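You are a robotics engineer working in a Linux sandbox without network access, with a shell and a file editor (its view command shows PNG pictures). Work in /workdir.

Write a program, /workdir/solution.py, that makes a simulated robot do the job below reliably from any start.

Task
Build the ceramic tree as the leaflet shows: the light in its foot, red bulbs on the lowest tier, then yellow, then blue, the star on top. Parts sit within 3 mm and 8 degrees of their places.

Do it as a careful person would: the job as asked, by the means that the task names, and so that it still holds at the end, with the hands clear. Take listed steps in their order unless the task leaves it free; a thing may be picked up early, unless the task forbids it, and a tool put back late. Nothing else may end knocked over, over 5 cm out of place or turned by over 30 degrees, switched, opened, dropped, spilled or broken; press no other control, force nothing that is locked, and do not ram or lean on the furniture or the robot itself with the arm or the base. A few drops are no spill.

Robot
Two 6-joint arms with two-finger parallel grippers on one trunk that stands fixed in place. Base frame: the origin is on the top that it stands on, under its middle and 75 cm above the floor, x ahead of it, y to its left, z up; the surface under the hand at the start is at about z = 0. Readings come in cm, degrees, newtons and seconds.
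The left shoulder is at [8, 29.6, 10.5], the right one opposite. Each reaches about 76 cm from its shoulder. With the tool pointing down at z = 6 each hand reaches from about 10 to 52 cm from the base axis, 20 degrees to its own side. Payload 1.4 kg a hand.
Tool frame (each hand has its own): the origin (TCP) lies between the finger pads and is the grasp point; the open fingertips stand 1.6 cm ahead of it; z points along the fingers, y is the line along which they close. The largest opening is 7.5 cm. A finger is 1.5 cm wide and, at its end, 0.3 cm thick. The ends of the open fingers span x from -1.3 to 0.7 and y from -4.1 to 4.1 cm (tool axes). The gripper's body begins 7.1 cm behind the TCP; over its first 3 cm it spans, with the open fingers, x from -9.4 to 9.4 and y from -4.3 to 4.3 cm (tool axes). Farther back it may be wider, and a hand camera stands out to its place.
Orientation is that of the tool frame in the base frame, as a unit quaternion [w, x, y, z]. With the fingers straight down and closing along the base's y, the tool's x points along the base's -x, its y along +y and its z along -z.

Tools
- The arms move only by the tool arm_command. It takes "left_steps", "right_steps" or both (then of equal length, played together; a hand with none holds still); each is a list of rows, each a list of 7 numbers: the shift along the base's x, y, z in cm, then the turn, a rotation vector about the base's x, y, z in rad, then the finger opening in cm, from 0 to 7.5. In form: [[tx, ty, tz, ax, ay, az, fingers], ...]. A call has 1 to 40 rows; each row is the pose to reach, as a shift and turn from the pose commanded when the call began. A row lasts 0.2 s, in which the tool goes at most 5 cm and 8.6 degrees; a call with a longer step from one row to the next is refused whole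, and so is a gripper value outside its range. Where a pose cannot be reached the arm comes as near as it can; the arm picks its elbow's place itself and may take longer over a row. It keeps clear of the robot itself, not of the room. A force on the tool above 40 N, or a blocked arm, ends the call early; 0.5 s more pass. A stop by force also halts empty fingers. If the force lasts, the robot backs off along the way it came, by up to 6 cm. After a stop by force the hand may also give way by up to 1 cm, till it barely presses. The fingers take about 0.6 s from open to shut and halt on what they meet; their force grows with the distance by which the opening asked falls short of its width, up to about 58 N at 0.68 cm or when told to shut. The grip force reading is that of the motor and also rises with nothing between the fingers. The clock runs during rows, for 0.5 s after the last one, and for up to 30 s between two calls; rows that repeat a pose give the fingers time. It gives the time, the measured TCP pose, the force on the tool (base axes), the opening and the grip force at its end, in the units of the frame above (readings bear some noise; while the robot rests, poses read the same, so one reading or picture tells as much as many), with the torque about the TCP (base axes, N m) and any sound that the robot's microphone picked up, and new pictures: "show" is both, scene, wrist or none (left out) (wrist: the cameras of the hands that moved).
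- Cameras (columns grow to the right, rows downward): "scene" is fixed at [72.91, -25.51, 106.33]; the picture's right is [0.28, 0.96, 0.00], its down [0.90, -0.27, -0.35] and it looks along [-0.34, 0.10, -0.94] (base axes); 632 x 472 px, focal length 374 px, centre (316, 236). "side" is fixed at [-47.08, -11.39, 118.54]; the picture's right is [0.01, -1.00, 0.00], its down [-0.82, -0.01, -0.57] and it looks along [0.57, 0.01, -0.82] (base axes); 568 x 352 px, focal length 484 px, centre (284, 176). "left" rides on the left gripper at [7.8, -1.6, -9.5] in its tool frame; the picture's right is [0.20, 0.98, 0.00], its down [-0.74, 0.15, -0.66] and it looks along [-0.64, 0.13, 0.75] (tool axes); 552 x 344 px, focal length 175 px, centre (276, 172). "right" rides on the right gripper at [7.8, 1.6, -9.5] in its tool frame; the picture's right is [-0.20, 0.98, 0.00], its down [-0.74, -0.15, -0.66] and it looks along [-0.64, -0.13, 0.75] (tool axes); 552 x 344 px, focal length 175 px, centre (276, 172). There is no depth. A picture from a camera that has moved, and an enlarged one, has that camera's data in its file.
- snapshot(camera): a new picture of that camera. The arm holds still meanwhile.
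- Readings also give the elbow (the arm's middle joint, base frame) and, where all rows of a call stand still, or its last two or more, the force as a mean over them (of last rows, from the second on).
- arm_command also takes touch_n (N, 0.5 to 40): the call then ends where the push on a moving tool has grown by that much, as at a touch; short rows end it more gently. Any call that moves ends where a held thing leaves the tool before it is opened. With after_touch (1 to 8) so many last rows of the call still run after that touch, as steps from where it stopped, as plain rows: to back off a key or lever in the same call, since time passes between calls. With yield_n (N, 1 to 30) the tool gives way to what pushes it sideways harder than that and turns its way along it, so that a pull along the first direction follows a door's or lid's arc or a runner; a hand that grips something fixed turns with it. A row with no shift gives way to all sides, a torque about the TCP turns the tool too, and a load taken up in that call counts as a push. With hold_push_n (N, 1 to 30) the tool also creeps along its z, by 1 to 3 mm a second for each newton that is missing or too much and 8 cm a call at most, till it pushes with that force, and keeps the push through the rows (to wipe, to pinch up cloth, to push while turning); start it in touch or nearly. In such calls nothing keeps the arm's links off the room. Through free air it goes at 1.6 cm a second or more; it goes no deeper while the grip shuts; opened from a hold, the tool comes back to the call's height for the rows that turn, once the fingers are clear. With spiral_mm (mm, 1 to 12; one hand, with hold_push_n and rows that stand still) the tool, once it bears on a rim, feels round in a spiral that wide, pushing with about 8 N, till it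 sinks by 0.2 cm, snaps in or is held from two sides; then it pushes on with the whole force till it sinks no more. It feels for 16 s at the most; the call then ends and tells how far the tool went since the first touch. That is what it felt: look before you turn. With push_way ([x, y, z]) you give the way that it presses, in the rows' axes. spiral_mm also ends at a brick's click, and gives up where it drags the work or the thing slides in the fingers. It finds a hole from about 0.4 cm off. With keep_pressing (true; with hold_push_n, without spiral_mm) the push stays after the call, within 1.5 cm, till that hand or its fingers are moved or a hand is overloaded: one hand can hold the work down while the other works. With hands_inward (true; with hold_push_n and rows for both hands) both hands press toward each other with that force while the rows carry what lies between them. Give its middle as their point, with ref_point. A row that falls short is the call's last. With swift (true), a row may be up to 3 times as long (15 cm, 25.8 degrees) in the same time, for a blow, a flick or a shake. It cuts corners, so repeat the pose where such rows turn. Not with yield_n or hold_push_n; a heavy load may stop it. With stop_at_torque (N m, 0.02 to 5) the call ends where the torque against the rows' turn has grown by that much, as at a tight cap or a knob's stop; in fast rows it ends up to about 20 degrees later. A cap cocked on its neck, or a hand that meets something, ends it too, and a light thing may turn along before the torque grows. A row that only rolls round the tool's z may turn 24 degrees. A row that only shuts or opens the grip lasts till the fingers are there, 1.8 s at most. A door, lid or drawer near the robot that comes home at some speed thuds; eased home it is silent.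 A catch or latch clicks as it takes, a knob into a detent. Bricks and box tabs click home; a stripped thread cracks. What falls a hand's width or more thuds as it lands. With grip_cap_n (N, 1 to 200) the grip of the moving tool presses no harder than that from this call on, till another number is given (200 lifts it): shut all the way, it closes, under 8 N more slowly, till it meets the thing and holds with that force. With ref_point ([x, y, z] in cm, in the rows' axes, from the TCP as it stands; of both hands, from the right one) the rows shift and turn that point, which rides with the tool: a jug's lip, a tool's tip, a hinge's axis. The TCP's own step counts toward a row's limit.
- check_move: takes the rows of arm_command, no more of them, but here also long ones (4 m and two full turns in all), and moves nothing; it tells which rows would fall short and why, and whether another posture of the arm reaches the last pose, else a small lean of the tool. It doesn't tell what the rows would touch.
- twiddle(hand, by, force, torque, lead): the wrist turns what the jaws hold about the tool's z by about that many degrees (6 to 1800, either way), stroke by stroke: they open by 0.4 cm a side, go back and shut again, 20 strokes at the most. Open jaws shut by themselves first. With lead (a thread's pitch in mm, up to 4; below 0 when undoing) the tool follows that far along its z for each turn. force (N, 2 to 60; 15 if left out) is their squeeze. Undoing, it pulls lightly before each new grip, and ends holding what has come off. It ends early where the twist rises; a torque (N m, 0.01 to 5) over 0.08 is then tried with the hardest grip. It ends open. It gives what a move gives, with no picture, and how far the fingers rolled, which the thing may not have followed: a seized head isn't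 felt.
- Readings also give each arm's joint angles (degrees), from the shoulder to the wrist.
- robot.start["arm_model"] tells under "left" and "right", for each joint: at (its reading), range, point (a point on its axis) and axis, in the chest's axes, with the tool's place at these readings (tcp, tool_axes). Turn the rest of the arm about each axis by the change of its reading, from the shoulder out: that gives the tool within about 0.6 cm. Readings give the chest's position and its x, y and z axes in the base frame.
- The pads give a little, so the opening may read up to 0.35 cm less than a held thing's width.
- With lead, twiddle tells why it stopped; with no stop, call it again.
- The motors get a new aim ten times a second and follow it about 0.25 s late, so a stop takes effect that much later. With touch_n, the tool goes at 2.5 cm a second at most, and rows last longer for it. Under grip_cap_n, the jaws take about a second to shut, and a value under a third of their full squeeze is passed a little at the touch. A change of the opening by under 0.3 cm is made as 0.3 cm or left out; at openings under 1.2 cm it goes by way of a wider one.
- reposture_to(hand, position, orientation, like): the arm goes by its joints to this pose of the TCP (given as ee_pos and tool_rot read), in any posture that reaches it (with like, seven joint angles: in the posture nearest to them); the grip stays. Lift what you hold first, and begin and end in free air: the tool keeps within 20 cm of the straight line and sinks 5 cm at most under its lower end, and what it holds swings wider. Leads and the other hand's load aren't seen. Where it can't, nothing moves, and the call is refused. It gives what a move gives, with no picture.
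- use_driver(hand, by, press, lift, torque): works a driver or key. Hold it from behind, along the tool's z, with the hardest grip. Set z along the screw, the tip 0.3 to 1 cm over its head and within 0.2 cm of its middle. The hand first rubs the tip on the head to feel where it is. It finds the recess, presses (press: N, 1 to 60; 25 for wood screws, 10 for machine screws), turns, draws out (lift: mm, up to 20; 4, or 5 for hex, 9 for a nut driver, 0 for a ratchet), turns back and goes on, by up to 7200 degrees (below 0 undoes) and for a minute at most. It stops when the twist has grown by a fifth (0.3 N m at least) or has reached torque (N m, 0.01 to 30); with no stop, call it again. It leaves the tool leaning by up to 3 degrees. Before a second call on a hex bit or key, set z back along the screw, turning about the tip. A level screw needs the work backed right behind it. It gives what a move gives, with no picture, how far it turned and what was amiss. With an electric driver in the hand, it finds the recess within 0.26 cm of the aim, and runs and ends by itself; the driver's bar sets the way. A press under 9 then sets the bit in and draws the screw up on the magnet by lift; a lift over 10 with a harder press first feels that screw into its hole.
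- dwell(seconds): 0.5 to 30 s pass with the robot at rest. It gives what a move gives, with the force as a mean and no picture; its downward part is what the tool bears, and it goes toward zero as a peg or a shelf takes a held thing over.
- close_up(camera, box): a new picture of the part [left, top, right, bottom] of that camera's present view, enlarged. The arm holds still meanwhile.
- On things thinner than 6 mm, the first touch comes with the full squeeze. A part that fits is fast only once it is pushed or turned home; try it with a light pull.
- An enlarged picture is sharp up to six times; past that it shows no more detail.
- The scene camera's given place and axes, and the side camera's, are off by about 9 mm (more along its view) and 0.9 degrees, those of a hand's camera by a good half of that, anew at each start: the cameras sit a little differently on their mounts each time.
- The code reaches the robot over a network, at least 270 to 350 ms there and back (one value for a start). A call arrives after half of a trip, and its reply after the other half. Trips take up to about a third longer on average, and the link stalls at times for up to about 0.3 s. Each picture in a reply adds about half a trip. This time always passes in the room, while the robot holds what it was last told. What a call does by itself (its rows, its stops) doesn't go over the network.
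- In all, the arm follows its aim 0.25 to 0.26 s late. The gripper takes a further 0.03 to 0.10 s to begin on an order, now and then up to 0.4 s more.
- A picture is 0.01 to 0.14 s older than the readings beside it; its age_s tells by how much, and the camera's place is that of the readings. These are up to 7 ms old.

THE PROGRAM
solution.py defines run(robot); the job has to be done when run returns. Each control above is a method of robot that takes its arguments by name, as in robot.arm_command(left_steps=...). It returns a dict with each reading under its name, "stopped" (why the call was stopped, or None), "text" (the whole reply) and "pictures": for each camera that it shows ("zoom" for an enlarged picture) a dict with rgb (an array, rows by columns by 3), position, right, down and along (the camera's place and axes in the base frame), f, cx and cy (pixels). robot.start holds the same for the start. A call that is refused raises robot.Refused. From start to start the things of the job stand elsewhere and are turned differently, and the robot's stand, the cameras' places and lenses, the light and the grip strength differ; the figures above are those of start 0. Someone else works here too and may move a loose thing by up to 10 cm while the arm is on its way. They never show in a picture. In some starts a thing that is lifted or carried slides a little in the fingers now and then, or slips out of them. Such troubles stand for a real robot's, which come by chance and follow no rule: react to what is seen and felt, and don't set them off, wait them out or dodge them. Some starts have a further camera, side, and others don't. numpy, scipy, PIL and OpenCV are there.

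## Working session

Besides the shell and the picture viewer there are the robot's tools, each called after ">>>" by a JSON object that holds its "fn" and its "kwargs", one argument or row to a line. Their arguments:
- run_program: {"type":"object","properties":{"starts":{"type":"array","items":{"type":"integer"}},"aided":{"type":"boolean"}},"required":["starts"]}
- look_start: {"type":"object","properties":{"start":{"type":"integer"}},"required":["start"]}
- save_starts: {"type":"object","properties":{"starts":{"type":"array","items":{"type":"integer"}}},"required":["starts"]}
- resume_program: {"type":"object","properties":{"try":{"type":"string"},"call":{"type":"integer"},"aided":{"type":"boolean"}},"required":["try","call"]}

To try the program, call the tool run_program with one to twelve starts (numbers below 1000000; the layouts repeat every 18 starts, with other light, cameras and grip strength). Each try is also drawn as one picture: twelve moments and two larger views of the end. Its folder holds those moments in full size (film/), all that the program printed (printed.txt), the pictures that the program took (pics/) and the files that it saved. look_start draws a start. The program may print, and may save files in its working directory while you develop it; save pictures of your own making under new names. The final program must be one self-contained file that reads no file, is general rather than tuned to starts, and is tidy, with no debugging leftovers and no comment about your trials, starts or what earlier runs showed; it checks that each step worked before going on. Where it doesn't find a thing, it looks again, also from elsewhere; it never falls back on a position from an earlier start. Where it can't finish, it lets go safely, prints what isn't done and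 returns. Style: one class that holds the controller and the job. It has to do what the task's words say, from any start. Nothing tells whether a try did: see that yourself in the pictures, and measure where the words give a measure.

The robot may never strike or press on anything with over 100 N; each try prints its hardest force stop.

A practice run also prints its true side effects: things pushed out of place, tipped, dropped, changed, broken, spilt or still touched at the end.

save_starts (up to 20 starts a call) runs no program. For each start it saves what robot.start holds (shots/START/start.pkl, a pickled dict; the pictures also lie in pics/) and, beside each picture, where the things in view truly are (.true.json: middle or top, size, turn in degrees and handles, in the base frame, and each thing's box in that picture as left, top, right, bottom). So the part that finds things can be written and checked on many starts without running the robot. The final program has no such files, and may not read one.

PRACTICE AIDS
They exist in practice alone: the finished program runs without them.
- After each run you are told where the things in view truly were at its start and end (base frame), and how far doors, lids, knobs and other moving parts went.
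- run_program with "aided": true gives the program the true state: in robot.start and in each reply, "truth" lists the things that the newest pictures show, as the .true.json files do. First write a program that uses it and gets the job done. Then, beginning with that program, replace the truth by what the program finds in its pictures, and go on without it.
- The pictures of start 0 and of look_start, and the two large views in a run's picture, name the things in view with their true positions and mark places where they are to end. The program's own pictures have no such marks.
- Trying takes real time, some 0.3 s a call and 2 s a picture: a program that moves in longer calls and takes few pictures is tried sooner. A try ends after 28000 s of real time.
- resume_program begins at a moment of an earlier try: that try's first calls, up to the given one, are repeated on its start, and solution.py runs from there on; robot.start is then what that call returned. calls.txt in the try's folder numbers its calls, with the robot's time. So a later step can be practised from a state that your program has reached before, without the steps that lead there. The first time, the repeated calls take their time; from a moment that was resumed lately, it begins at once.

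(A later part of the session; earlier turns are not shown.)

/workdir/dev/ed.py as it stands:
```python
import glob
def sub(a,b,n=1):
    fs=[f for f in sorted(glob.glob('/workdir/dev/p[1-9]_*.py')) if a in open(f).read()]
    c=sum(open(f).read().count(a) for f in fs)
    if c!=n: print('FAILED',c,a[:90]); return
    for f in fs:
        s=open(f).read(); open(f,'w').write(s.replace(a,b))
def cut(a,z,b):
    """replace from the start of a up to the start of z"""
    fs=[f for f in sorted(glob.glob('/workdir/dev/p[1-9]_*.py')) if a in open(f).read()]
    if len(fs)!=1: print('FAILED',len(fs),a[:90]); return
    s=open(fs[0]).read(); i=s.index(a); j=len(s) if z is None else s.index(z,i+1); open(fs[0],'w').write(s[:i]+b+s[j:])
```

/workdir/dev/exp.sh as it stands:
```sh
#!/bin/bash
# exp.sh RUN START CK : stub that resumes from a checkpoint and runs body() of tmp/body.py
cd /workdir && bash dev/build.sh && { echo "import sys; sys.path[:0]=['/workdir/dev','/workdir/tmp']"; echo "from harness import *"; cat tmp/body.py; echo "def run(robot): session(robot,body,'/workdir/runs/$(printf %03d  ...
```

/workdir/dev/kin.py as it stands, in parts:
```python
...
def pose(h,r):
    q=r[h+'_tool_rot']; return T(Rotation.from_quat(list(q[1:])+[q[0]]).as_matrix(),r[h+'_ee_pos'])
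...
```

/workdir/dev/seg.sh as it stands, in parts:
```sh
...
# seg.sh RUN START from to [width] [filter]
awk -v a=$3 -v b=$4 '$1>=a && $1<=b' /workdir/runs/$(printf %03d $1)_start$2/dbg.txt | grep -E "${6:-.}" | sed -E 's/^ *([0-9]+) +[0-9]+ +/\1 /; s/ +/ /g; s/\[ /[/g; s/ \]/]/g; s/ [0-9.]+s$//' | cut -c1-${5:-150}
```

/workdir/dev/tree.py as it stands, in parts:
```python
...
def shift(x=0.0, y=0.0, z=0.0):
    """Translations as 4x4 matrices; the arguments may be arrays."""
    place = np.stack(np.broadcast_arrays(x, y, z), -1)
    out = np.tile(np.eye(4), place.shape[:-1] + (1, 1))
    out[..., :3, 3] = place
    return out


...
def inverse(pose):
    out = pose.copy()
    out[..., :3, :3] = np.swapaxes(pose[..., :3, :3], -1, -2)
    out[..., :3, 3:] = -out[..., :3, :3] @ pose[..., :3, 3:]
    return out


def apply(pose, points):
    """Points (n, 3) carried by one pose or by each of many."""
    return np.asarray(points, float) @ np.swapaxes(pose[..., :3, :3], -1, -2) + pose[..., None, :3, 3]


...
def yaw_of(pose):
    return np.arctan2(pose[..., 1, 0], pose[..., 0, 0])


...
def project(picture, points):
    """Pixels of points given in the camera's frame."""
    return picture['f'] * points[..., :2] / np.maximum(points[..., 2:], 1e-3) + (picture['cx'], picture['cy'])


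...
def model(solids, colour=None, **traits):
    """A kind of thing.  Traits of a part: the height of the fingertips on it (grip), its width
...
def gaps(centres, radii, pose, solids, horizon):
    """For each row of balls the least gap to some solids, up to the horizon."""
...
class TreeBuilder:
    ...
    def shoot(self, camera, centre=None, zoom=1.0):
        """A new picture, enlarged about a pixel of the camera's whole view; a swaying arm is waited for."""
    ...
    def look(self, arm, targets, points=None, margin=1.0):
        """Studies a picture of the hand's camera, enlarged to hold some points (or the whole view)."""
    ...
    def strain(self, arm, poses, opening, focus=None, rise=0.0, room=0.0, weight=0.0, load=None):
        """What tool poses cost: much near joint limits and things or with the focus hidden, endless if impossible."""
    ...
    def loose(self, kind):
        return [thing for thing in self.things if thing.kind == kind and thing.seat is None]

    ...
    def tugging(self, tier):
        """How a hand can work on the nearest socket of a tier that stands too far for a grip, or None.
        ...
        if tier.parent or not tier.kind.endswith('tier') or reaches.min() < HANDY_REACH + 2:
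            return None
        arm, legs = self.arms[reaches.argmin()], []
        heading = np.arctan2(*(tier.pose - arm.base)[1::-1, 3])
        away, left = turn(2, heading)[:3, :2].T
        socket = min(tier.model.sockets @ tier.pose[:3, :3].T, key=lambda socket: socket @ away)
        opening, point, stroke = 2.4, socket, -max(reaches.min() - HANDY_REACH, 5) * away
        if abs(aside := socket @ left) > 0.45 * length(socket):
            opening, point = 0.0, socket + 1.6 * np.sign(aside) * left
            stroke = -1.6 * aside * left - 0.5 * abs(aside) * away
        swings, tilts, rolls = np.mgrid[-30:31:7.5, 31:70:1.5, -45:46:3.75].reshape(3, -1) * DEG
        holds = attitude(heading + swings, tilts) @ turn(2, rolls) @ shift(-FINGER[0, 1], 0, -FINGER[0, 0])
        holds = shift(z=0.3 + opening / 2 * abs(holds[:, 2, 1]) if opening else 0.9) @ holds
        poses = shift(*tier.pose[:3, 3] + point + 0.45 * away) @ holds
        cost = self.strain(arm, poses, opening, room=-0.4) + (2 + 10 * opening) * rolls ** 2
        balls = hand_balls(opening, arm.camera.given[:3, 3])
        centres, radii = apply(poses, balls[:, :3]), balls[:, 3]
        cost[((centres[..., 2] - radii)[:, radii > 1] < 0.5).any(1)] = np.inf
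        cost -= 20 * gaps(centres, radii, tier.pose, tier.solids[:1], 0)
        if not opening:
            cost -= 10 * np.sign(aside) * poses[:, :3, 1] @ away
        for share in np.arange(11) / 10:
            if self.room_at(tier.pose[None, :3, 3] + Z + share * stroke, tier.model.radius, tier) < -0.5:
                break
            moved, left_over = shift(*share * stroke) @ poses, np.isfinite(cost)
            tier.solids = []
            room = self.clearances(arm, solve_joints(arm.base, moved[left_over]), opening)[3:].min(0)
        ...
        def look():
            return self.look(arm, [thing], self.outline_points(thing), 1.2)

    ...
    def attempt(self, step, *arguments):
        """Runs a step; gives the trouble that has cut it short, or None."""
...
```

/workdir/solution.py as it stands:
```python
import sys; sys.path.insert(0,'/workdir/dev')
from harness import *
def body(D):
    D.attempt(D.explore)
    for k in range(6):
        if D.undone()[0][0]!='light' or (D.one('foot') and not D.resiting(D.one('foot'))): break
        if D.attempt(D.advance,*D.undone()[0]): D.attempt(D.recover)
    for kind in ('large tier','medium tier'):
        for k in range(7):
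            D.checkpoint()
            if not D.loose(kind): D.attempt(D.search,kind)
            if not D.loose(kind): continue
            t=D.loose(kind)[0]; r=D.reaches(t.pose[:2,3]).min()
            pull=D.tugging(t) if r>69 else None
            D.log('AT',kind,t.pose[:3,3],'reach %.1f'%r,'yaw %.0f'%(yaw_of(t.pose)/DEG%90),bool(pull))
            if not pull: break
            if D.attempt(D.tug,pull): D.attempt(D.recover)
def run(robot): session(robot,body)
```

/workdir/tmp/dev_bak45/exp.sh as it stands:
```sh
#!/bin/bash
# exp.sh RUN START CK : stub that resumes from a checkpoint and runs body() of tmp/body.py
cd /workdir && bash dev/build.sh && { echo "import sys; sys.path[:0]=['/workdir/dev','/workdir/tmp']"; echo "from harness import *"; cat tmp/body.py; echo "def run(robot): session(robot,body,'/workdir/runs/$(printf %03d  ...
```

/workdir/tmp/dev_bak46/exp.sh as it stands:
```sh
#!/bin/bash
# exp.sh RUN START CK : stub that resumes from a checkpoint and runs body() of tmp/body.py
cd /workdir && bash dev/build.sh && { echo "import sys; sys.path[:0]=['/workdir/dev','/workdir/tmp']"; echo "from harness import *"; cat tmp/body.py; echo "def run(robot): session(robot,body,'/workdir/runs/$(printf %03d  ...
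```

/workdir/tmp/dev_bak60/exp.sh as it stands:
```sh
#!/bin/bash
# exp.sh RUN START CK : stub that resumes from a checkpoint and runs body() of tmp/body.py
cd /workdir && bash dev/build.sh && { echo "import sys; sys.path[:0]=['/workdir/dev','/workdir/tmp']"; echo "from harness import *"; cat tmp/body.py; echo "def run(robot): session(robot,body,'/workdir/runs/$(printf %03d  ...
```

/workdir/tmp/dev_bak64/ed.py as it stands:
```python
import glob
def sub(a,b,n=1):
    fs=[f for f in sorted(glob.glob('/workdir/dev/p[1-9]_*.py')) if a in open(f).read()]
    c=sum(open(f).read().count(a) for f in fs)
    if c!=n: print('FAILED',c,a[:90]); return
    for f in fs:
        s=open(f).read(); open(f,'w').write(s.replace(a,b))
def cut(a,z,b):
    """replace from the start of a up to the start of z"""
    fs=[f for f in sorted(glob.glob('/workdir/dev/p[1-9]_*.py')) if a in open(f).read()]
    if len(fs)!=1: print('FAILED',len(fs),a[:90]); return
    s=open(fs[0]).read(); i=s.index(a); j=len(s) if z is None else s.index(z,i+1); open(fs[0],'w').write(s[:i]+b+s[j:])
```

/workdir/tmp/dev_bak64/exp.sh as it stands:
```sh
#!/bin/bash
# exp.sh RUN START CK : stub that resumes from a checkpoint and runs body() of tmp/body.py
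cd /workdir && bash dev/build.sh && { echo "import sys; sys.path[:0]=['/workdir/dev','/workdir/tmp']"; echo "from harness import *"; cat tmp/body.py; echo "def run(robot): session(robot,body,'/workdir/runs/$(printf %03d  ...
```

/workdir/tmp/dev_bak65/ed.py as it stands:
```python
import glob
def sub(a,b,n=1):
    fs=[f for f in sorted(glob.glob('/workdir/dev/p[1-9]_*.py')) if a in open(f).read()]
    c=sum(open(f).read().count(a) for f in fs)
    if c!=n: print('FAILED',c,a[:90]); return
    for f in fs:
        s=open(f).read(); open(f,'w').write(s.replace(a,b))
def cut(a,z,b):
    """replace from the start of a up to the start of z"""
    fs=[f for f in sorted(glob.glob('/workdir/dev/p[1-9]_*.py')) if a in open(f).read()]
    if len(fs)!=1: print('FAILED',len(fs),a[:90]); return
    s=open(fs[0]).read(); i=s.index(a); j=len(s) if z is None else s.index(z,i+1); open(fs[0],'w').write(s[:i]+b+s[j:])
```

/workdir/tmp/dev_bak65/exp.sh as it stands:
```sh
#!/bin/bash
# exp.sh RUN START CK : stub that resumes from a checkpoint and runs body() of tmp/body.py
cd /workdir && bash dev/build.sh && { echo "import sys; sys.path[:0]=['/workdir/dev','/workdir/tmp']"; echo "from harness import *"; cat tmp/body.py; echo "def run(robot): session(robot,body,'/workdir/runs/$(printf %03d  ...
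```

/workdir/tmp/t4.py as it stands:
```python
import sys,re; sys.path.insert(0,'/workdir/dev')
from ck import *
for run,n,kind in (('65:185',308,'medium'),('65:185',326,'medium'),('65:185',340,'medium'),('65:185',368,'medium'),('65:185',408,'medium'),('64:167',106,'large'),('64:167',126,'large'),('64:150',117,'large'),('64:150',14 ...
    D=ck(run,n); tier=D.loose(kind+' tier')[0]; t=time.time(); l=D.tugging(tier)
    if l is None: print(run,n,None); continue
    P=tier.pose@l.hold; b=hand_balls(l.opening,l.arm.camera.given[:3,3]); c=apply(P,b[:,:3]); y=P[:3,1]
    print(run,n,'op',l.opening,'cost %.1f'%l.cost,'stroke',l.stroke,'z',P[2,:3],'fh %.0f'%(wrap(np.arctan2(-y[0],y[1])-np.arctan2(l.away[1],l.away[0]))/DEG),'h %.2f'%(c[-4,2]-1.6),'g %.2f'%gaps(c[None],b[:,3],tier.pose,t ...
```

```bash
cd /workdir; for s in 203 221 239 257 275 204 222; do echo == $s; grep -E "AT |MISHAP|  tug |grip ->|PLAN tug|TEXT" runs/067_start$s/dbg.txt | awk '/AT large/{f=1} f' | sed -E 's/^ *([0-9]+) +[0-9]+ +/\1 /; s/ +/ /g; s/PLAN tug .* tier \[[^]]*\]/PLAN/; s/ tier//' | cut -c1-110 | paste -sd'|' | sed 's/|\([0-9]* AT\)/\n\1/g' | cut -c1-260; done
```

```text
== 203
40 AT large [ 79.54 -15.69 0. ] reach 74.6 yaw 13 True|40 PLAN 0.0 [-0.88 -8.13 -0. ] cost -12.8|56 tug [ 2.04 0.48 -0.4 ] miss [0.09 0.17 0.86] F [-4. -1. 1.] w 0.0|57 grip -> 0.0 42.6
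67 AT large [ 79.1 -16.36 -0. ] reach 73.7 yaw 20 True|67 PLAN 0.0 [-0.81 -7.03 -0. ] cost -12.9|74 tug [ 2.19 0.56 -0.36] miss [-0.19 -0.15 -0.4 ] F [-4. -0. 1.] w 0.0|75 grip -> 0.0 42.4
85 AT large [ 80.16 -16.46 -0. ] reach 74.7 yaw 14 True|85 PLAN 0.0 [-0.95 -7.95 -0. ] cost -12.8|92 tug [ 2.06 0.34 -0.77] miss [0.03 0.15 0.09] F [-4. 0. -0.] w 0.0|93 grip -> 0.0 42.4
103 AT large [ 80.44 -18.5 -0. ] reach 74.6 yaw 30 True|103 PLAN 2.4 [-11.19 -1.76 -0. ] cost -7.0|110 tug [ 2.3 0.36 -1.64] miss [0.12 0.19 1.08] F [-3. 0. 1.] w 2.42|111 grip -> 1.83 26.6
122 AT large [ 71.08 -19.12 -0. ] reach 65.3 yaw 43 False
122 AT medium [79.9 11.21 -0. ] reach 76.5 yaw 41 False
== 221
83 AT large [ 79.43 -15.32 -0. ] reach 73.8 yaw 14 True|83 PLAN 0.0 [-0.83 -8.18 -0. ] cost -12.9|90 tug [ 2.09 0.27 -0.44] miss [-0.02 0.18 0.1 ] F [-3. -0. 1.] w 0.0|91 grip -> 0.0 39.8
99 AT large [ 79.82 -17.67 -0. ] reach 73.6 yaw 31 True|99 PLAN 2.4 [-10.32 -1.77 -0. ] cost -7.1|106 tug [ 1.99 0.32 -1.89] miss [0.16 0.17 1.07] F [-5. -0. 1.] w 2.39|107 grip -> 1.83 26.0
116 AT large [ 71.49 -17.78 -0. ] reach 65.4 yaw 43 False
116 AT medium [80.18 11.44 0. ] reach 76.6 yaw 41 True|116 PLAN 0.0 [-2.91 -4.73 -0. ] cost -5.1|125 tug [ 2.21 -0.53 -0.38] miss [ 0.11 -0.07 0.12] F [-5. 1. 0.] w 0.0|126 grip -> 0.0 42.5
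139 AT medium [79.88 10.02 -0. ] reach 76.7 yaw 56 True|139 PLAN 2.4 [-9.92 2.72 -0. ] cost 9.5|146 tug [ 2.21 -0.63 -1.41] miss [ 0.39 -0.21 1.24] F [-5. 0. 1.] w 2.39|147 grip -> 1.68 27.3
156 AT medium [71.89 13.33 -0. ] reach 68.1 yaw 70 False
== 239
83 AT large [ 79.02 -15.53 0. ] reach 73.7 yaw 13 True|83 PLAN 0.0 [-0.86 -8.16 -0. ] cost -12.9|94 tug [ 2.2 0.46 -0.12] miss [ 0.17 -0.13 0.72] F [-4. -1. -0.] w 0.0|95 grip -> 0.0 42.6
103 AT large [ 79.02 -16.52 -0. ] reach 73.4 yaw 21 True|103 PLAN 0.0 [-0.81 -6.8 -0. ] cost -12.9|112 tug [ 2.13 0.33 -0.47] miss [0.07 0.22 0.07] F [-4. -2. -1.] w 0.0|113 grip -> 0.0 42.2
121 AT large [ 79.22 -18.19 -0. ] reach 73.3 yaw 35 True|121 PLAN 2.4 [-10.02 -1.63 -0. ] cost -6.4|132 tug [ 2.24 0.33 -1.36] miss [0.35 0.04 1.05] F [-5. -1. 1.] w 2.41|133 grip -> 1.81 26.9
141 AT large [ 70.89 -19.38 -0. ] reach 64.9 yaw 44 False
141 AT medium [79.81 11.19 -0. ] reach 76.3 yaw 41 True|141 PLAN 0.0 [-2.93 -4.72 -0. ] cost -5.1|148 tug [ 2.25 -0.54 -0.35] miss [ 0.1 -0.05 0.17] F [-4. 1. -0.] w 0.0|149 grip -> 0.0 42.6
162 AT medium [80.06 9.55 -0. ] reach 77.0 yaw 56 True|162 PLAN 2.4 [-10.13 2.84 -0. ] cost 10.0|169 tug [ 2. -0.51 -1.85] miss [ 0.38 -0.13 1.21] F [-8. 2. 2.] w 2.41|170 grip -> 1.74 26.1
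179 AT medium [71.97 12.85 -0. ] reach 68.4 yaw 69 False
== 257
81 AT large [ 78.92 -15.74 -0. ] reach 73.4 yaw 13 True|81 PLAN 0.0 [-0.87 -8.17 -0. ] cost -12.9|96 tug [ 2.17 0.38 -0.26] miss [-0.06 0.06 0.94] F [-3. -1. -0.] w 0.0|97 grip -> 0.0 42.0
106 AT large [ 78.88 -16.12 -0. ] reach 73.3 yaw 16 True|106 PLAN 0.0 [-0.85 -7.62 -0. ] cost -12.9|115 tug [ 2.31 0.29 -0.31] miss [0.09 0.17 0.07] F [-3. -1. 0.] w 0.0|116 grip -> 0.0 42.0
125 AT large [ 79.17 -18.22 -0. ] reach 73.2 yaw 34 True|125 PLAN 2.4 [-9.92 -1.63 -0. ] cost -6.7|136 tug [ 2.3 0.28 -1.31] miss [0.08 0.15 1.07] F [-4. -0. 1.] w 2.4|137 grip -> 1.73 26.3
147 AT large [ 70.93 -19.16 -0. ] reach 64.9 yaw 46 False
147 AT medium [79.87 10.99 -0. ] reach 76.4 yaw 41 True|147 PLAN 0.0 [-2.94 -4.72 -0. ] cost -5.1|154 tug [ 2.14 -0.42 -0.36] miss [ 0.22 -0.09 0.3 ] F [-4. 0. 0.] w 0.0|155 grip -> 0.0 40.1
163 AT medium [80.2 9.24 -0. ] reach 77.2 yaw 56 True|163 PLAN 2.4 [-8.77 2.47 -0. ] cost 11.1|170 tug [ 2.1 -0.49 -1.89] miss [ 0.45 -0.17 1.33] F [-4. 1. 1.] w 2.4|171 grip -> 1.65 27.2
180 AT medium [73.04 11.82 -0. ] reach 69.6 yaw 65 True|180 PLAN 2.4 [-7.32 2. -0. ] cost -5.6|187 tug [ 2.15 -0.62 -1.83] miss [ 0.57 -0.07 1.38] F [-4. 1. 2.] w 2.41|188 grip -> 1.65 26.1
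196 AT medium [67.64 12.95 -0. ] reach 64.1 yaw 63 False
== 275
76 AT large [ 79.12 -15.71 0. ] reach 73.9 yaw 13 True|76 PLAN 0.0 [-0.87 -8.17 -0. ] cost -12.9|89 tug [ 2.14 0.45 -0.11] miss [0.23 0.01 1.49] F [-2. -1. -1.] w 0.0|90 grip -> 0.0 42.2
101 AT large [ 78.96 -15.76 -0. ] reach 73.5 yaw 14 True|101 PLAN 0.0 [-0.86 -8.11 -0. ] cost -12.9|108 tug [ 2.2 0.28 -0.38] miss [0.01 0.23 0.04] F [-5. -1. -1.] w 0.0|109 grip -> 0.0 42.6
120 AT large [ 79.39 -17.81 -0. ] reach 73.5 yaw 29 True|120 PLAN 2.4 [-10.22 -1.74 -0. ] cost -6.9|131 tug [ 2.12 0.37 -1.56] miss [0.22 0.16 1.06] F [-5. -2. 1.] w 2.41|132 grip -> 1.79 26.1
141 AT large [ 71.28 -18.31 -0. ] reach 65.4 yaw 43 False
141 AT medium [79.95 11.08 -0. ] reach 76.6 yaw 41 True|141 PLAN 0.0 [-2.94 -4.73 -0. ] cost -5.1|150 tug [ 2.13 -0.47 -0.36] miss [ 0.03 -0.1 0.13] F [-2. 1. 0.] w 0.0|151 grip -> 0.0 42.5
162 AT medium [80.23 9.34 -0. ] reach 77.3 yaw 57 True|162 PLAN 2.4 [-8.83 2.47 -0. ] cost 10.5|169 tug [ 2.15 -0.53 -1.71] miss [ 0.42 -0.16 1.24] F [-4. 1. 2.] w 2.41|170 TEXT stopped in row 1 (left hand): the held thing left the tool; the commanded pose is 
180 AT medium [81.19 8.83 -0. ] reach 78.3 yaw 61 True|180 PLAN 2.4 [-9.44 2.67 -0. ] cost 9.5|187 tug [ 1.96 -0.49 -1.74] miss [ 0.29 -0.17 1.17] F [-6. 1. 1.] w 2.41|188 grip -> 0.0 42.4
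198 AT medium [81.95 8.14 -0. ] reach 79.3 yaw 66 True|198 PLAN 2.4 [-8.29 2.4 -0. ] cost 12.7|205 tug [ 2.24 -0.57 -1.4 ] miss [ 0.39 -0.19 1.19] F [-3. 1. 1.] w 2.41|206 grip -> 0.59 2.6
216 AT medium [82.92 7.61 -0. ] reach 80.3 yaw 70 False
== 204
73 AT large [79.18 -9.41 -0.02] reach 75.5 yaw 14 True|73 PLAN 0.0 [-4.48 6.83 0. ] cost -12.5|80 tug [ 2.17 0.55 -0.37] miss [-0.11 -0.21 -0.27] F [-6. -1. 1.] w 0.06|81 grip -> 0.06 0.1
89 AT large [79.79 -8.99 0. ] reach 76.2 yaw 19 True|89 PLAN 0.0 [-0.18 -8.14 -0. ] cost -12.7|99 tug [ 2.03 0.49 -0.52] miss [0.01 0.28 0.17] F [-4. -0. 0.] w 0.06|100 grip -> 0.06 0.0
108 AT large [ 80.39 -11.02 0. ] reach 76.2 yaw 35 True|108 PLAN 2.4 [-5.5 -1.42 -0. ] cost 4.6|124 tug [ 2.3 0.67 -1.41] miss [0.15 0.08 1.25] F [-6. -1. -0.] w 2.36|125 grip -> 1.76 27.1
132 AT large [ 76.36 -10.96 -0. ] reach 72.3 yaw 53 True|132 PLAN 2.4 [-5.96 -1.63 -0. ] cost -2.4|139 tug [ 2.12 0.58 -1.95] miss [0.37 0.28 1.1 ] F [-5. -0. 2.] w 2.42|140 grip -> 1.76 28.7
147 AT large [ 71.99 -11.02 -0. ] reach 68.1 yaw 63 False
147 AT medium [68.2 13.17 -0.01] reach 63.7 yaw 82 False
== 222
61 AT large [79.04 -9.39 -0.01] reach 75.5 yaw 14 True|61 PLAN 0.0 [-4.48 6.84 0. ] cost -12.6|68 tug [ 2.04 0.56 -0.59] miss [ 0.08 -0.28 -0.08] F [-7. -1. -0.] w 0.0|69 grip -> 0.0 14.5
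78 AT large [78.53 -7.66 -0. ] reach 75.4 yaw 89 True|78 PLAN 0.0 [-3.12 4.51 0. ] cost -12.8|85 tug [ 1.97 0.65 -0.67] miss [ 0.1 -0.25 0.02] F [-4. -2. 0.] w 0.0|86 grip -> 0.0 14.0
94 AT large [78.26 -5.74 -0. ] reach 75.8 yaw 74 True|94 PLAN 2.4 [-7.84 -2.66 -0. ] cost 1.9|103 tug [ 2.11 0.63 -1.76] miss [0.42 0.1 1.15] F [-6. -1. 2.] w 2.4|104 grip -> 1.77 28.0
112 AT large [71.87 -7.75 -0. ] reach 69.1 yaw 75 True|112 PLAN 2.4 [-2.68 -0.92 -0. ] cost 4.9|114 MISHAP tug RuntimeError the large is not where it was
118 AT large [80.4 -9.05 -0. ] reach 76.8 yaw 70 True|118 PLAN 2.4 [-11.42 -3.25 -0. ] cost 2.4|125 tug [ 2.04 0.62 -1.63] miss [0.17 0.2 1.07] F [-4. -1. 1.] w 2.4|126 grip -> 1.86 26.5
135 AT large [ 70.09 -12.43 -0. ] reach 66.0 yaw 68 False
135 AT medium [68.06 13.23 -0.01] reach 63.9 yaw 82 False
```

```bash
cd /workdir; cat > tmp/body.py <<'E'
def body(D):
    tier=D.loose('medium tier')[0]; leg=D.tugging(tier); arm=leg.arm
    g=D.grip
    def pics():
        P=arm.pose; D.log('POSE',P[:3,3],P[2,:3])
        D.look(arm,[tier],apply(P,[(0,0,1)]),3.5)
        D.shoot(D.cameras[0],project(D.cameras[0].picture,apply(inverse(D.cameras[0].pose),[P[:3,3]+(2,0,0)]))[0],10)
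        D.log('TIER',tier.pose[:3,3],yaw_of(tier.pose)/DEG,'sockets in tool',sorted(apply(inverse(arm.pose)@tier.pose,tier.model.sockets+(0,0,1)).tolist(),key=lambda p:p[2])[0])
    def grip(arm,force):
        pics()
        try: g(arm,10)
        finally: pics()
    D.grip=grip
    D.attempt(D.tug,leg); del D.grip
E
bash dev/exp.sh 67 275 162
```

```text
(no output)
```

>>> {"fn": "resume_program", "kwargs": {
  "try": "067_start275",
  "call": 162
}}

```text
start 275: the program ran to its end; ended at 290 s after 0 calls; force stops 0; side effects: none; picture: runs/068_start275/film.png
truly, at the start (base frame, cm): tree foot middle [58.1, 7.3, 2.8], turned 82.0 degrees; battery light middle [42.7, -18.7, 1.3], turned 138.0 degrees; large tree tier middle [79.3, -15.6, 3.0], turned 14.0 degrees; red peg bulb middle [32.8, -13.8, 1.9], turned -128.0 degrees; red peg bulb middle [21.4, -7.9, 1.9], turned -111.0 degrees; red peg bulb middle [30.2, -9.0, 1.9], turned 7.0 degrees; red peg bulb middle [42.6, 9.6, 1.9], turned 137.0 degrees; medium tree tier middle [80.2, 11.1, 2.8], turned 131.0 degrees; yellow peg bulb middle [32.6, 11.5, 1.9], turned -29.0 degrees; yellow peg bulb middle [49.5, -14.4, 1.9], turned 44.0 degrees; yellow peg bulb middle [53.0, -3.2, 1.9], turned 25.0 degrees; yellow peg bulb middle [47.0, -3.3, 1.9], turned -171.0 degrees; small tree tier middle [24.9, 22.0, 2.6], turned -92.0 degrees; blue peg bulb middle [56.7, 17.7, 1.9], turned -151.0 degrees; blue peg bulb middle [58.1, -15.0, 1.9], turned -67.0 degrees; blue peg bulb middle [14.1, 4.4, 1.9], turned -134.0 degrees
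truly, at the end (base frame, cm): tree foot middle [32.6, -23.9, 2.8], turned 1.0 degrees; battery light middle [42.7, -18.7, 1.3], turned 138.0 degrees; large tree tier middle [71.7, -18.2, 3.0], turned 44.0 degrees; red peg bulb middle [32.8, -13.8, 1.9], turned -128.0 degrees; red peg bulb middle [21.4, -7.9, 1.9], turned -111.0 degrees; red peg bulb middle [30.2, -9.0, 1.9], turned 7.0 degrees; red peg bulb middle [42.6, 9.6, 1.9], turned 137.0 degrees; medium tree tier middle [80.5, 9.4, 2.8], turned 147.0 degrees; yellow peg bulb middle [32.6, 11.5, 1.9], turned -29.0 degrees; yellow peg bulb middle [49.5, -14.4, 1.9], turned 44.0 degrees; yellow peg bulb middle [53.0, -3.2, 1.9], turned 25.0 degrees; yellow peg bulb middle [47.0, -3.3, 1.9], turned -171.0 degrees; small tree tier middle [24.9, 22.0, 2.6], turned -92.0 degrees; blue peg bulb middle [56.7, 17.7, 1.9], turned -151.0 degrees; blue peg bulb middle [58.1, -15.0, 1.9], turned -67.0 degrees; blue peg bulb middle [14.1, 4.4, 1.9], turned -134.0 degrees
EXC FileNotFoundError: [Errno 2] No such file or directory: '/workdir/runs/067_start275/ck_162.pkl'
```

```bash
cd /workdir; ls runs/067_start275/ | tr '\n' ' '; grep -n -E "^ *(15[1-9]|16[0-9]|17[0-3]) " runs/067_start275/dbg.txt | cut -c1-150
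```

```text
calls.txt ck_113.pkl ck_137.pkl ck_141.pkl ck_155.pkl ck_173.pkl ck_191.pkl ck_209.pkl ck_36.pkl ck_58.pkl ck_76.pkl ck_94.pkl dbg.txt film film.png pics printed.txt recs.pkl solution.py 171: 151   357   grip -> 0.0 42.5
172: 152   360   slide [-2.94 -4.73 -0.  ] miss [ 0.29  0.82 -0.72] F [2. 0. 1.] w 0.0
173: 153   363   release -> 0.0 [0.05 0.16 0.04]
174: 154   366   slide [ 0. -0.  6.] miss [-0.19 -0.07 -1.51] F [-0.  1. -0.] w 0.0
175: 155   368   pic left f174  0.0s
176: 155   368 SEARCH medium tier
177: 156   369   pic left f174  0.0s
178: 157   374   route left [30.5 34.5 41.5] [ 10. -24.  72.  67.   1.  -0.] miss [-0.1  -0.11  0.89]
179: 158   376   pic scene f1042 foot:0.93/0 small:0.90/0 tip:0.91/0 star:1.00/0 yellow:0.91/0 yellow:1.00/0 red:0.92/0 red:1.00/0 red:0.92/0 blue:0.8
180: 159   378   pic scene f1046 large:0.89/0 foot:0.92/0 light:0.90/0 yellow:0.91/0 yellow:1.00/0 red:0.85/0 blue:0.86/0 yellow:1.00/0 blue:1.00/0 0.
181: 160   380   pic scene f1042 small:0.90/0 tip:0.93/0 blue:0.86/0 red:0.92/0 0.2s
182: 161   382   pic scene f1042 foot:0.95/0 star:1.00/0 light:0.90/0 red:1.00/0 red:1.00/0 red:0.92/0 blue:1.00/0 blue:1.00/0 yellow:1.00/0 0.2s
183: 162   384   pic scene f1042 large:0.89/0 light:0.93/0 yellow:1.00/0 yellow:1.00/0 blue:1.00/0 medium:0.91/0 0.3s +medium[80.2  9.3 -0. ]
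184: 162   384 AT medium tier [80.23  9.34 -0.  ] reach 77.3 yaw 57 True
185: 162   384 PLAN tug medium tier [80.23  9.34 -0.  ] 2.4 [-8.83  2.47 -0.  ] cost 10.5
186: 163   390   route left [71.3 14.2  5.5] [-12.  53.  68.  -4.  -4. -43.] miss [0.08 0.14 0.44]
187: 164   391   pic left f174 medium:0.66/0 0.1s
188: 165   394   route left [71.4 14.1  5.2] [-12.  54.  68.  -6.  -3. -43.] miss [ 0.19 -0.01  0.18]
189: 166   395   pic left f174 medium:0.71/0 0.1s
190: 167   397   slide [ 1.5  -0.47 -2.71] miss [-0.09 -0.06  0.03] F [-4.  1.  0.] w 2.41
191: 168   398   pic left f425 !medium:0.62/0 !medium:0.62/0 medium:0.62/0 0.2s
192: 169   401   tug [ 2.15 -0.53 -1.71] miss [ 0.42 -0.16  1.24] F [-4.  1.  2.] w 2.41
193: 170   403    TEXT stopped in row 1 (left hand): the held thing left the tool; the commanded pose is now the measured one
194: 170   403 MISHAP grip RuntimeError the left arm was stopped: stopped in row 1 (left hand): the held thing left the tool; the commanded pose is no
195: 171   404   release -> 2.41 [0.18 0.08 0.27]
196: 172   406   slide [ 0. -0.  6.] miss [-0.22 -0.03 -1.09] F [ 1.  1. -1.] w 2.41
197: 173   408   pic left f174  0.0s
198: 173   408 SEARCH medium tier
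```

```bash
cd /workdir; sed -i "s/^    tier=D.loose('medium tier')\[0\]; leg/    D.search('medium tier'); tier=D.loose('medium tier')[0]; leg/" tmp/body.py; bash dev/exp.sh 67 275 155; grep -c search solution.py
```

```text
1
```

>>> {"fn": "resume_program", "kwargs": {
  "try": "067_start275",
  "call": 155
}}

```text
start 275: the program ran to its end; ended at 314 s after 22 calls; force stops 0; side effects: none; picture: runs/069_start275/film.png
truly, at the start (base frame, cm): tree foot middle [58.1, 7.3, 2.8], turned 82.0 degrees; battery light middle [42.7, -18.7, 1.3], turned 138.0 degrees; large tree tier middle [79.3, -15.6, 3.0], turned 14.0 degrees; red peg bulb middle [32.8, -13.8, 1.9], turned -128.0 degrees; red peg bulb middle [21.4, -7.9, 1.9], turned -111.0 degrees; red peg bulb middle [30.2, -9.0, 1.9], turned 7.0 degrees; red peg bulb middle [42.6, 9.6, 1.9], turned 137.0 degrees; medium tree tier middle [80.2, 11.1, 2.8], turned 131.0 degrees; yellow peg bulb middle [32.6, 11.5, 1.9], turned -29.0 degrees; yellow peg bulb middle [49.5, -14.4, 1.9], turned 44.0 degrees; yellow peg bulb middle [53.0, -3.2, 1.9], turned 25.0 degrees; yellow peg bulb middle [47.0, -3.3, 1.9], turned -171.0 degrees; small tree tier middle [24.9, 22.0, 2.6], turned -92.0 degrees; blue peg bulb middle [56.7, 17.7, 1.9], turned -151.0 degrees; blue peg bulb middle [58.1, -15.0, 1.9], turned -67.0 degrees; blue peg bulb middle [14.1, 4.4, 1.9], turned -134.0 degrees
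truly, at the end (base frame, cm): tree foot middle [32.6, -23.9, 2.8], turned 1.0 degrees; battery light middle [42.7, -18.7, 1.3], turned 138.0 degrees; large tree tier middle [71.7, -18.2, 3.0], turned 44.0 degrees; red peg bulb middle [32.8, -13.8, 1.9], turned -128.0 degrees; red peg bulb middle [21.4, -7.9, 1.9], turned -111.0 degrees; red peg bulb middle [30.2, -9.0, 1.9], turned 7.0 degrees; red peg bulb middle [42.6, 9.6, 1.9], turned 137.0 degrees; medium tree tier middle [81.4, 8.8, 2.8], turned 150.0 degrees; yellow peg bulb middle [32.6, 11.5, 1.9], turned -29.0 degrees; yellow peg bulb middle [49.5, -14.4, 1.9], turned 44.0 degrees; yellow peg bulb middle [53.0, -3.2, 1.9], turned 25.0 degrees; yellow peg bulb middle [47.0, -3.3, 1.9], turned -171.0 degrees; small tree tier middle [24.9, 22.0, 2.6], turned -92.0 degrees; blue peg bulb middle [56.7, 17.7, 1.9], turned -151.0 degrees; blue peg bulb middle [58.1, -15.0, 1.9], turned -67.0 degrees; blue peg bulb middle [14.1, 4.4, 1.9], turned -134.0 degrees
```

```bash
cd /workdir; grep -E "^ *(16[7-9]|17[0-9]) " runs/069_start275/dbg.txt | grep -v " sd " | cut -c1-190; python3 dev/ov.py 69:275 2 800 -170 -171 -173 -174
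```

```text
 167    28   slide [ 1.63 -0.38 -2.63] miss [-0.08  0.04 -0.11] F [-3.  0. -0.] w 2.41
 168    29   pic left f423 medium:0.62/0 0.1s
 169    33   tug [ 2.19 -0.61 -1.59] miss [ 0.41 -0.19  1.23] F [-6.  1.  0.] w 2.41
 169    33 POSE [75.46 12.81  2.07] [-0.68 -0.6  -0.42]
 170    34   pic left f665 !medium:0.39/3 !medium:0.58/2 !medium:0.39/3 0.2s
 171    37 TIER [80.22  9.34  0.  ] 56.705435677588476 sockets in tool [0.994832881321811, 0.45575472483461565, 0.37468612451364525]
 172    41    TEXT stopped in row 1 (left hand): the held thing left the tool; the commanded pose is now the measured one
 172    41 POSE [75.97 12.93  2.84] [-0.69 -0.62 -0.38]
 173    42   pic left f665 !medium:0.22/5 !medium:0.37/1 !medium:0.22/5 0.2s
 174    43 TIER [80.22  9.34  0.  ] 56.705435677588476 sockets in tool [1.750352497722143, 0.8911164830724077, 0.2034800199752853]
 174    43 MISHAP grip RuntimeError the left arm was stopped: stopped in row 1 (left hand): the held thing left the tool; the commanded pose is now the measured one
 175    45   release -> 2.41 [-0.02 -0.03 -0.  ]
 176    47   slide [ 0. -0.  6.] miss [-0.33  0.03 -1.27] F [1. 0. 0.] w 2.41
 177    48   pic left f174  0.0s
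 177    48 END robot time 44 clock 314
```

View /workdir/tmp/m.png

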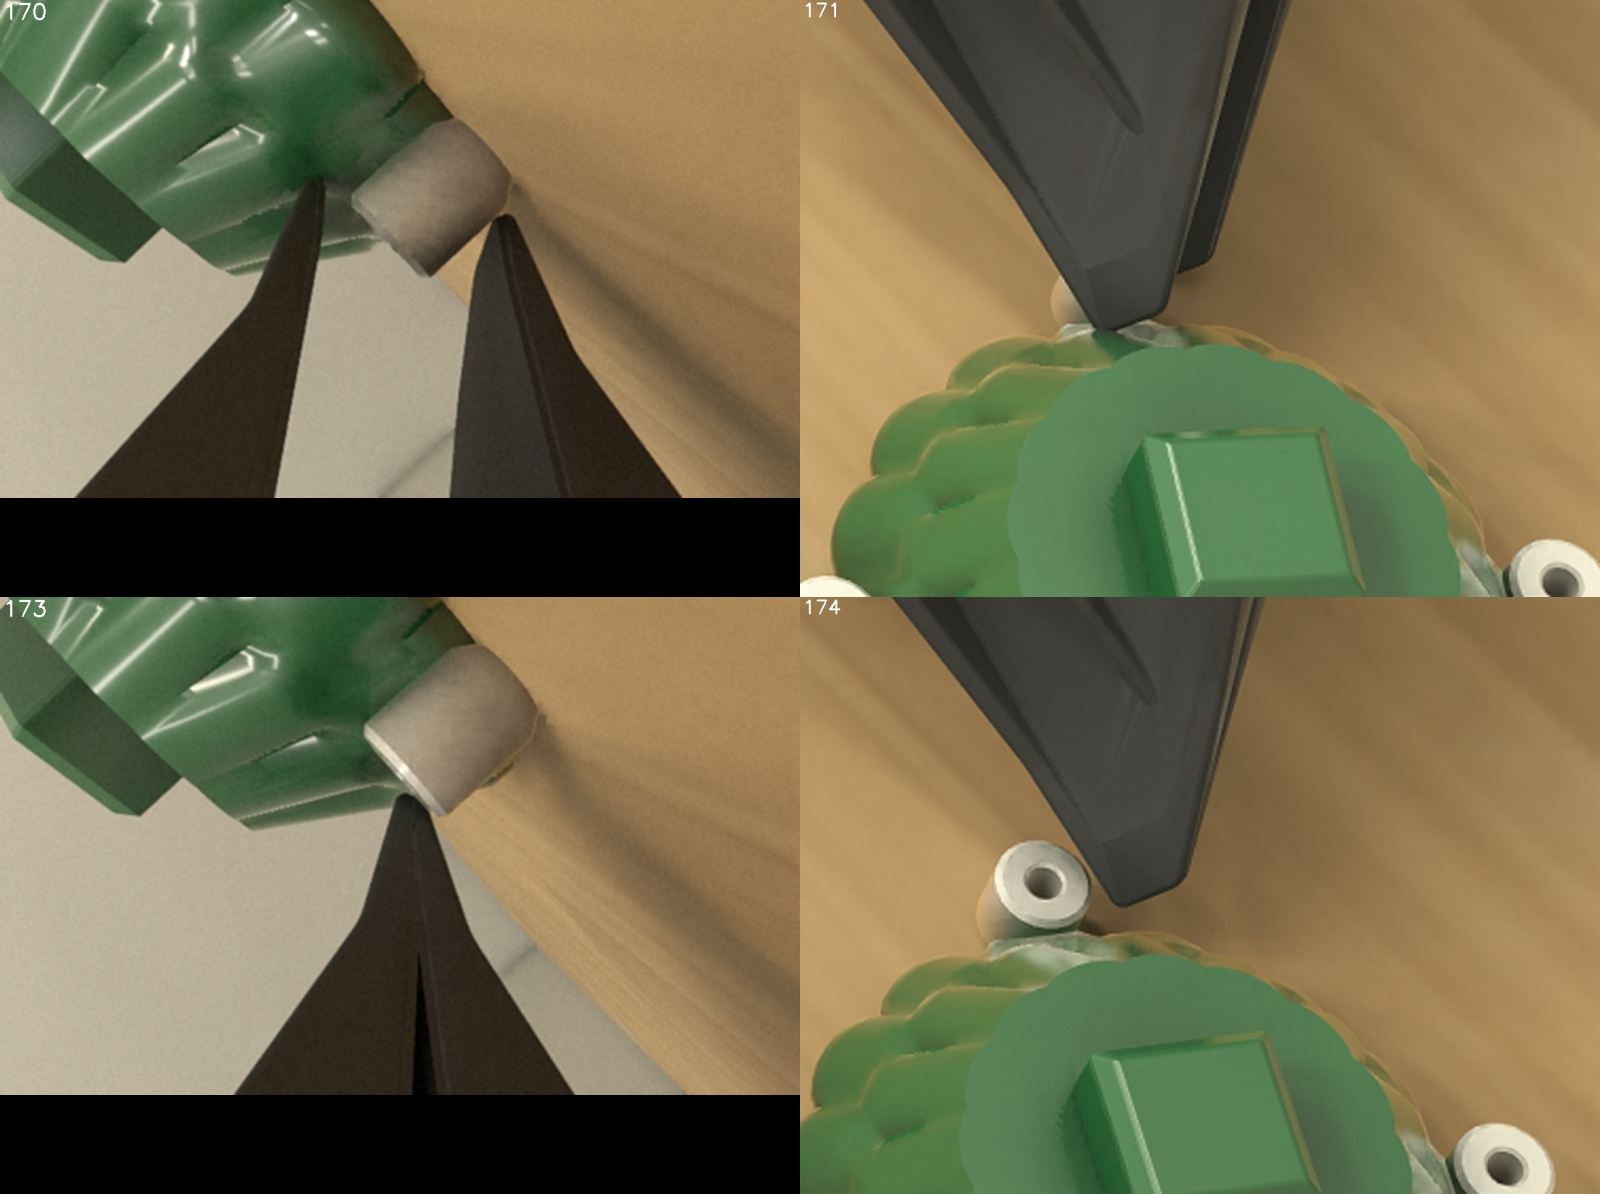

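```bash
cd /workdir/dev; python3 - <<'E'
from ed import *
sub("""            opening, point = 0.0, socket + 1.6 * np.sign(aside) * left
""","""            opening, point = 0.0, socket + 1.6 * np.sign(aside) * left + 0.45 * away
""")
sub("""        holds = shift(z=0.3 + opening / 2 * abs(holds[:, 2, 1]) if opening else 0.9) @ holds
        poses = shift(*tier.pose[:3, 3] + point + 0.45 * away) @ holds
        cost = self.strain(arm, poses, opening, room=-0.4) + (2 + 10 * opening) * rolls ** 2
""","""        holds = shift(z=0.3 + opening / 2 * abs(holds[:, 2, 1]) if opening else 0.6) @ holds
        poses = shift(*tier.pose[:3, 3] + point) @ holds
        cost = self.strain(arm, poses, opening, room=-0.4) + (2 + 20 * opening) * rolls ** 2
""")
sub("[:, radii > 1] < 0.5).any(1)]","[:, radii > 1] < 0.35).any(1)]")
sub("cost -= 20 * gaps(centres, radii, tier.pose, tier.solids[:1], 0)","cost -= 20 * gaps(centres + 0.3 * away, radii, tier.pose, tier.solids[:1], 0)")
E
cd ..; bash dev/exp.sh 67 275 155; sed -i "s/('64:167',106,'large')/('67:275',155,'medium'),('64:167',106,'large')/; s/tier=D.loose(kind+' tier')\[0\]; t=/tier=(D.loose(kind+' tier')+[None])[0]\n    if tier is None: continue\n    t=/" tmp/t4.py;  OMP_NUM_THREADS=1 python3 tmp/t4.py
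```

```text
65:185 308 op 0.0 cost -5.7 stroke [-2.94 -4.72 -0.  ] z [-0.69 -0.53 -0.48] fh 35 h 0.43 g 1.04 37.81521447863433 0.3s
65:185 326 op 2.4 cost 7.8 stroke [-10.05   2.84  -0.  ] z [-0.75 -0.43 -0.51] fh 16 h 0.35 g 0.24 35.52338329811104 0.6s
65:185 340 op 2.4 cost 9.0 stroke [-10.44   3.01  -0.  ] z [-0.75 -0.43 -0.51] fh 16 h 0.35 g 0.28 29.220847551671984 0.4s
65:185 368 op 2.4 cost 18.4 stroke [-8.17  2.43 -0.  ] z [-0.7  -0.54 -0.46] fh 35 h 0.41 g 0.32 32.0856365273261 0.2s
65:185 408 op 2.4 cost 25.9 stroke [-10.36   3.15  -0.  ] z [-0.64 -0.64 -0.41] fh 38 h 0.60 g 0.59 34.37746770784939 0.1s
64:167 106 op 0.0 cost -12.7 stroke [-0.91 -8.14 -0.  ] z [-0.6   0.6  -0.53] fh -43 h 1.97 g 0.80 56.7228217179515 1.4s
64:167 126 op 2.4 cost -2.8 stroke [-9.68 -1.61 -0.  ] z [-0.75  0.25 -0.62] fh -34 h 1.30 g 0.34 33.231552117587746 1.9s
64:150 117 op 0.0 cost -12.4 stroke [-4.52  6.83  0.  ] z [-0.59 -0.59 -0.55] fh 36 h 0.38 g 0.73 41.25296124941927 0.7s
64:150 142 op 0.0 cost -12.6 stroke [-3.36  4.85  0.  ] z [-0.58 -0.58 -0.57] fh 37 h 0.77 g 0.52 41.25296124941927 1.0s
64:150 161 op 2.4 cost -0.1 stroke [-9.57 -3.19 -0.  ] z [-0.78  0.26 -0.57] fh -4 h 0.52 g 0.24 29.79380534680281 1.9s
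```

>>> {"fn": "resume_program", "kwargs": {
  "try": "067_start275",
  "call": 155
}}

```text
start 275: the program ran to its end; ended at 321 s after 24 calls; force stops 0; side effects: none; picture: runs/070_start275/film.png
truly, at the start (base frame, cm): tree foot middle [58.1, 7.3, 2.8], turned 82.0 degrees; battery light middle [42.7, -18.7, 1.3], turned 138.0 degrees; large tree tier middle [79.3, -15.6, 3.0], turned 14.0 degrees; red peg bulb middle [32.8, -13.8, 1.9], turned -128.0 degrees; red peg bulb middle [21.4, -7.9, 1.9], turned -111.0 degrees; red peg bulb middle [30.2, -9.0, 1.9], turned 7.0 degrees; red peg bulb middle [42.6, 9.6, 1.9], turned 137.0 degrees; medium tree tier middle [80.2, 11.1, 2.8], turned 131.0 degrees; yellow peg bulb middle [32.6, 11.5, 1.9], turned -29.0 degrees; yellow peg bulb middle [49.5, -14.4, 1.9], turned 44.0 degrees; yellow peg bulb middle [53.0, -3.2, 1.9], turned 25.0 degrees; yellow peg bulb middle [47.0, -3.3, 1.9], turned -171.0 degrees; small tree tier middle [24.9, 22.0, 2.6], turned -92.0 degrees; blue peg bulb middle [56.7, 17.7, 1.9], turned -151.0 degrees; blue peg bulb middle [58.1, -15.0, 1.9], turned -67.0 degrees; blue peg bulb middle [14.1, 4.4, 1.9], turned -134.0 degrees
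truly, at the end (base frame, cm): tree foot middle [32.6, -23.9, 2.8], turned 1.0 degrees; battery light middle [42.7, -18.7, 1.3], turned 138.0 degrees; large tree tier middle [71.7, -18.2, 3.0], turned 44.0 degrees; red peg bulb middle [32.8, -13.8, 1.9], turned -128.0 degrees; red peg bulb middle [21.4, -7.9, 1.9], turned -111.0 degrees; red peg bulb middle [30.2, -9.0, 1.9], turned 7.0 degrees; red peg bulb middle [42.6, 9.6, 1.9], turned 137.0 degrees; medium tree tier middle [74.5, 10.8, 2.8], turned 153.0 degrees; yellow peg bulb middle [32.6, 11.5, 1.9], turned -29.0 degrees; yellow peg bulb middle [49.5, -14.4, 1.9], turned 44.0 degrees; yellow peg bulb middle [53.0, -3.2, 1.9], turned 25.0 degrees; yellow peg bulb middle [47.0, -3.3, 1.9], turned -171.0 degrees; small tree tier middle [24.9, 22.0, 2.6], turned -92.0 degrees; blue peg bulb middle [56.7, 17.7, 1.9], turned -151.0 degrees; blue peg bulb middle [58.1, -15.0, 1.9], turned -67.0 degrees; blue peg bulb middle [14.1, 4.4, 1.9], turned -134.0 degrees
```

```bash
cd /workdir; grep -E "^ *(16[7-9]|17[0-9]) " runs/070_start275/dbg.txt | grep -v " sd " | cut -c1-190; python3 dev/ov.py 70:275 2 800 -170 -171 -173 -174
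```

```text
 167    27   slide [ 1.54 -0.44 -2.71] miss [-0.12 -0.07 -0.19] F [-3.  1. -0.] w 2.41
 168    28   pic left f492 medium:0.63/1 0.1s
 169    31   tug [ 2.18 -0.5  -1.46] miss [ 0.25 -0.22  1.08] F [-5.  2.  1.] w 2.41
 169    31 POSE [74.94 12.78  1.87] [-0.76 -0.44 -0.49]
 170    32   pic left f665 !medium:0.44/2 !medium:0.46/0 !medium:0.44/2 0.2s
 171    34 TIER [80.19  9.35  0.  ] 56.73342660652799 sockets in tool [0.5814629544678681, 0.11294131339837232, 0.8090638149094689]
 172    35   grip -> 1.99 10.3
 172    35 POSE [75.12 12.74  1.96] [-0.76 -0.44 -0.48]
 173    37   pic left f665 !medium:0.48/1 !medium:0.50/1 medium:0.48/1 0.2s
 174    39 TIER [80.21  9.34  0.  ] 56.67761959035892 sockets in tool [0.7435146713966578, 0.165392867054583, 0.6909929710105498]
 176    56    TEXT stopped in row 14 (left hand): the held thing left the tool; the commanded pose is now the measured one
 176    56 MISHAP slide RuntimeError the left arm was stopped: stopped in row 14 (left hand): the held thing left the tool; the commanded pose is now the measured one
 177    58   release -> 2.44 [ 0.02 -0.08  0.02]
 178    60   slide [ 0. -0.  6.] miss [-0.16  0.   -0.81] F [-1. -0. -0.] w 2.44
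 179    61   pic left f174 !small:0.26/0 0.1s
 179    61 END robot time 58 clock 320
```

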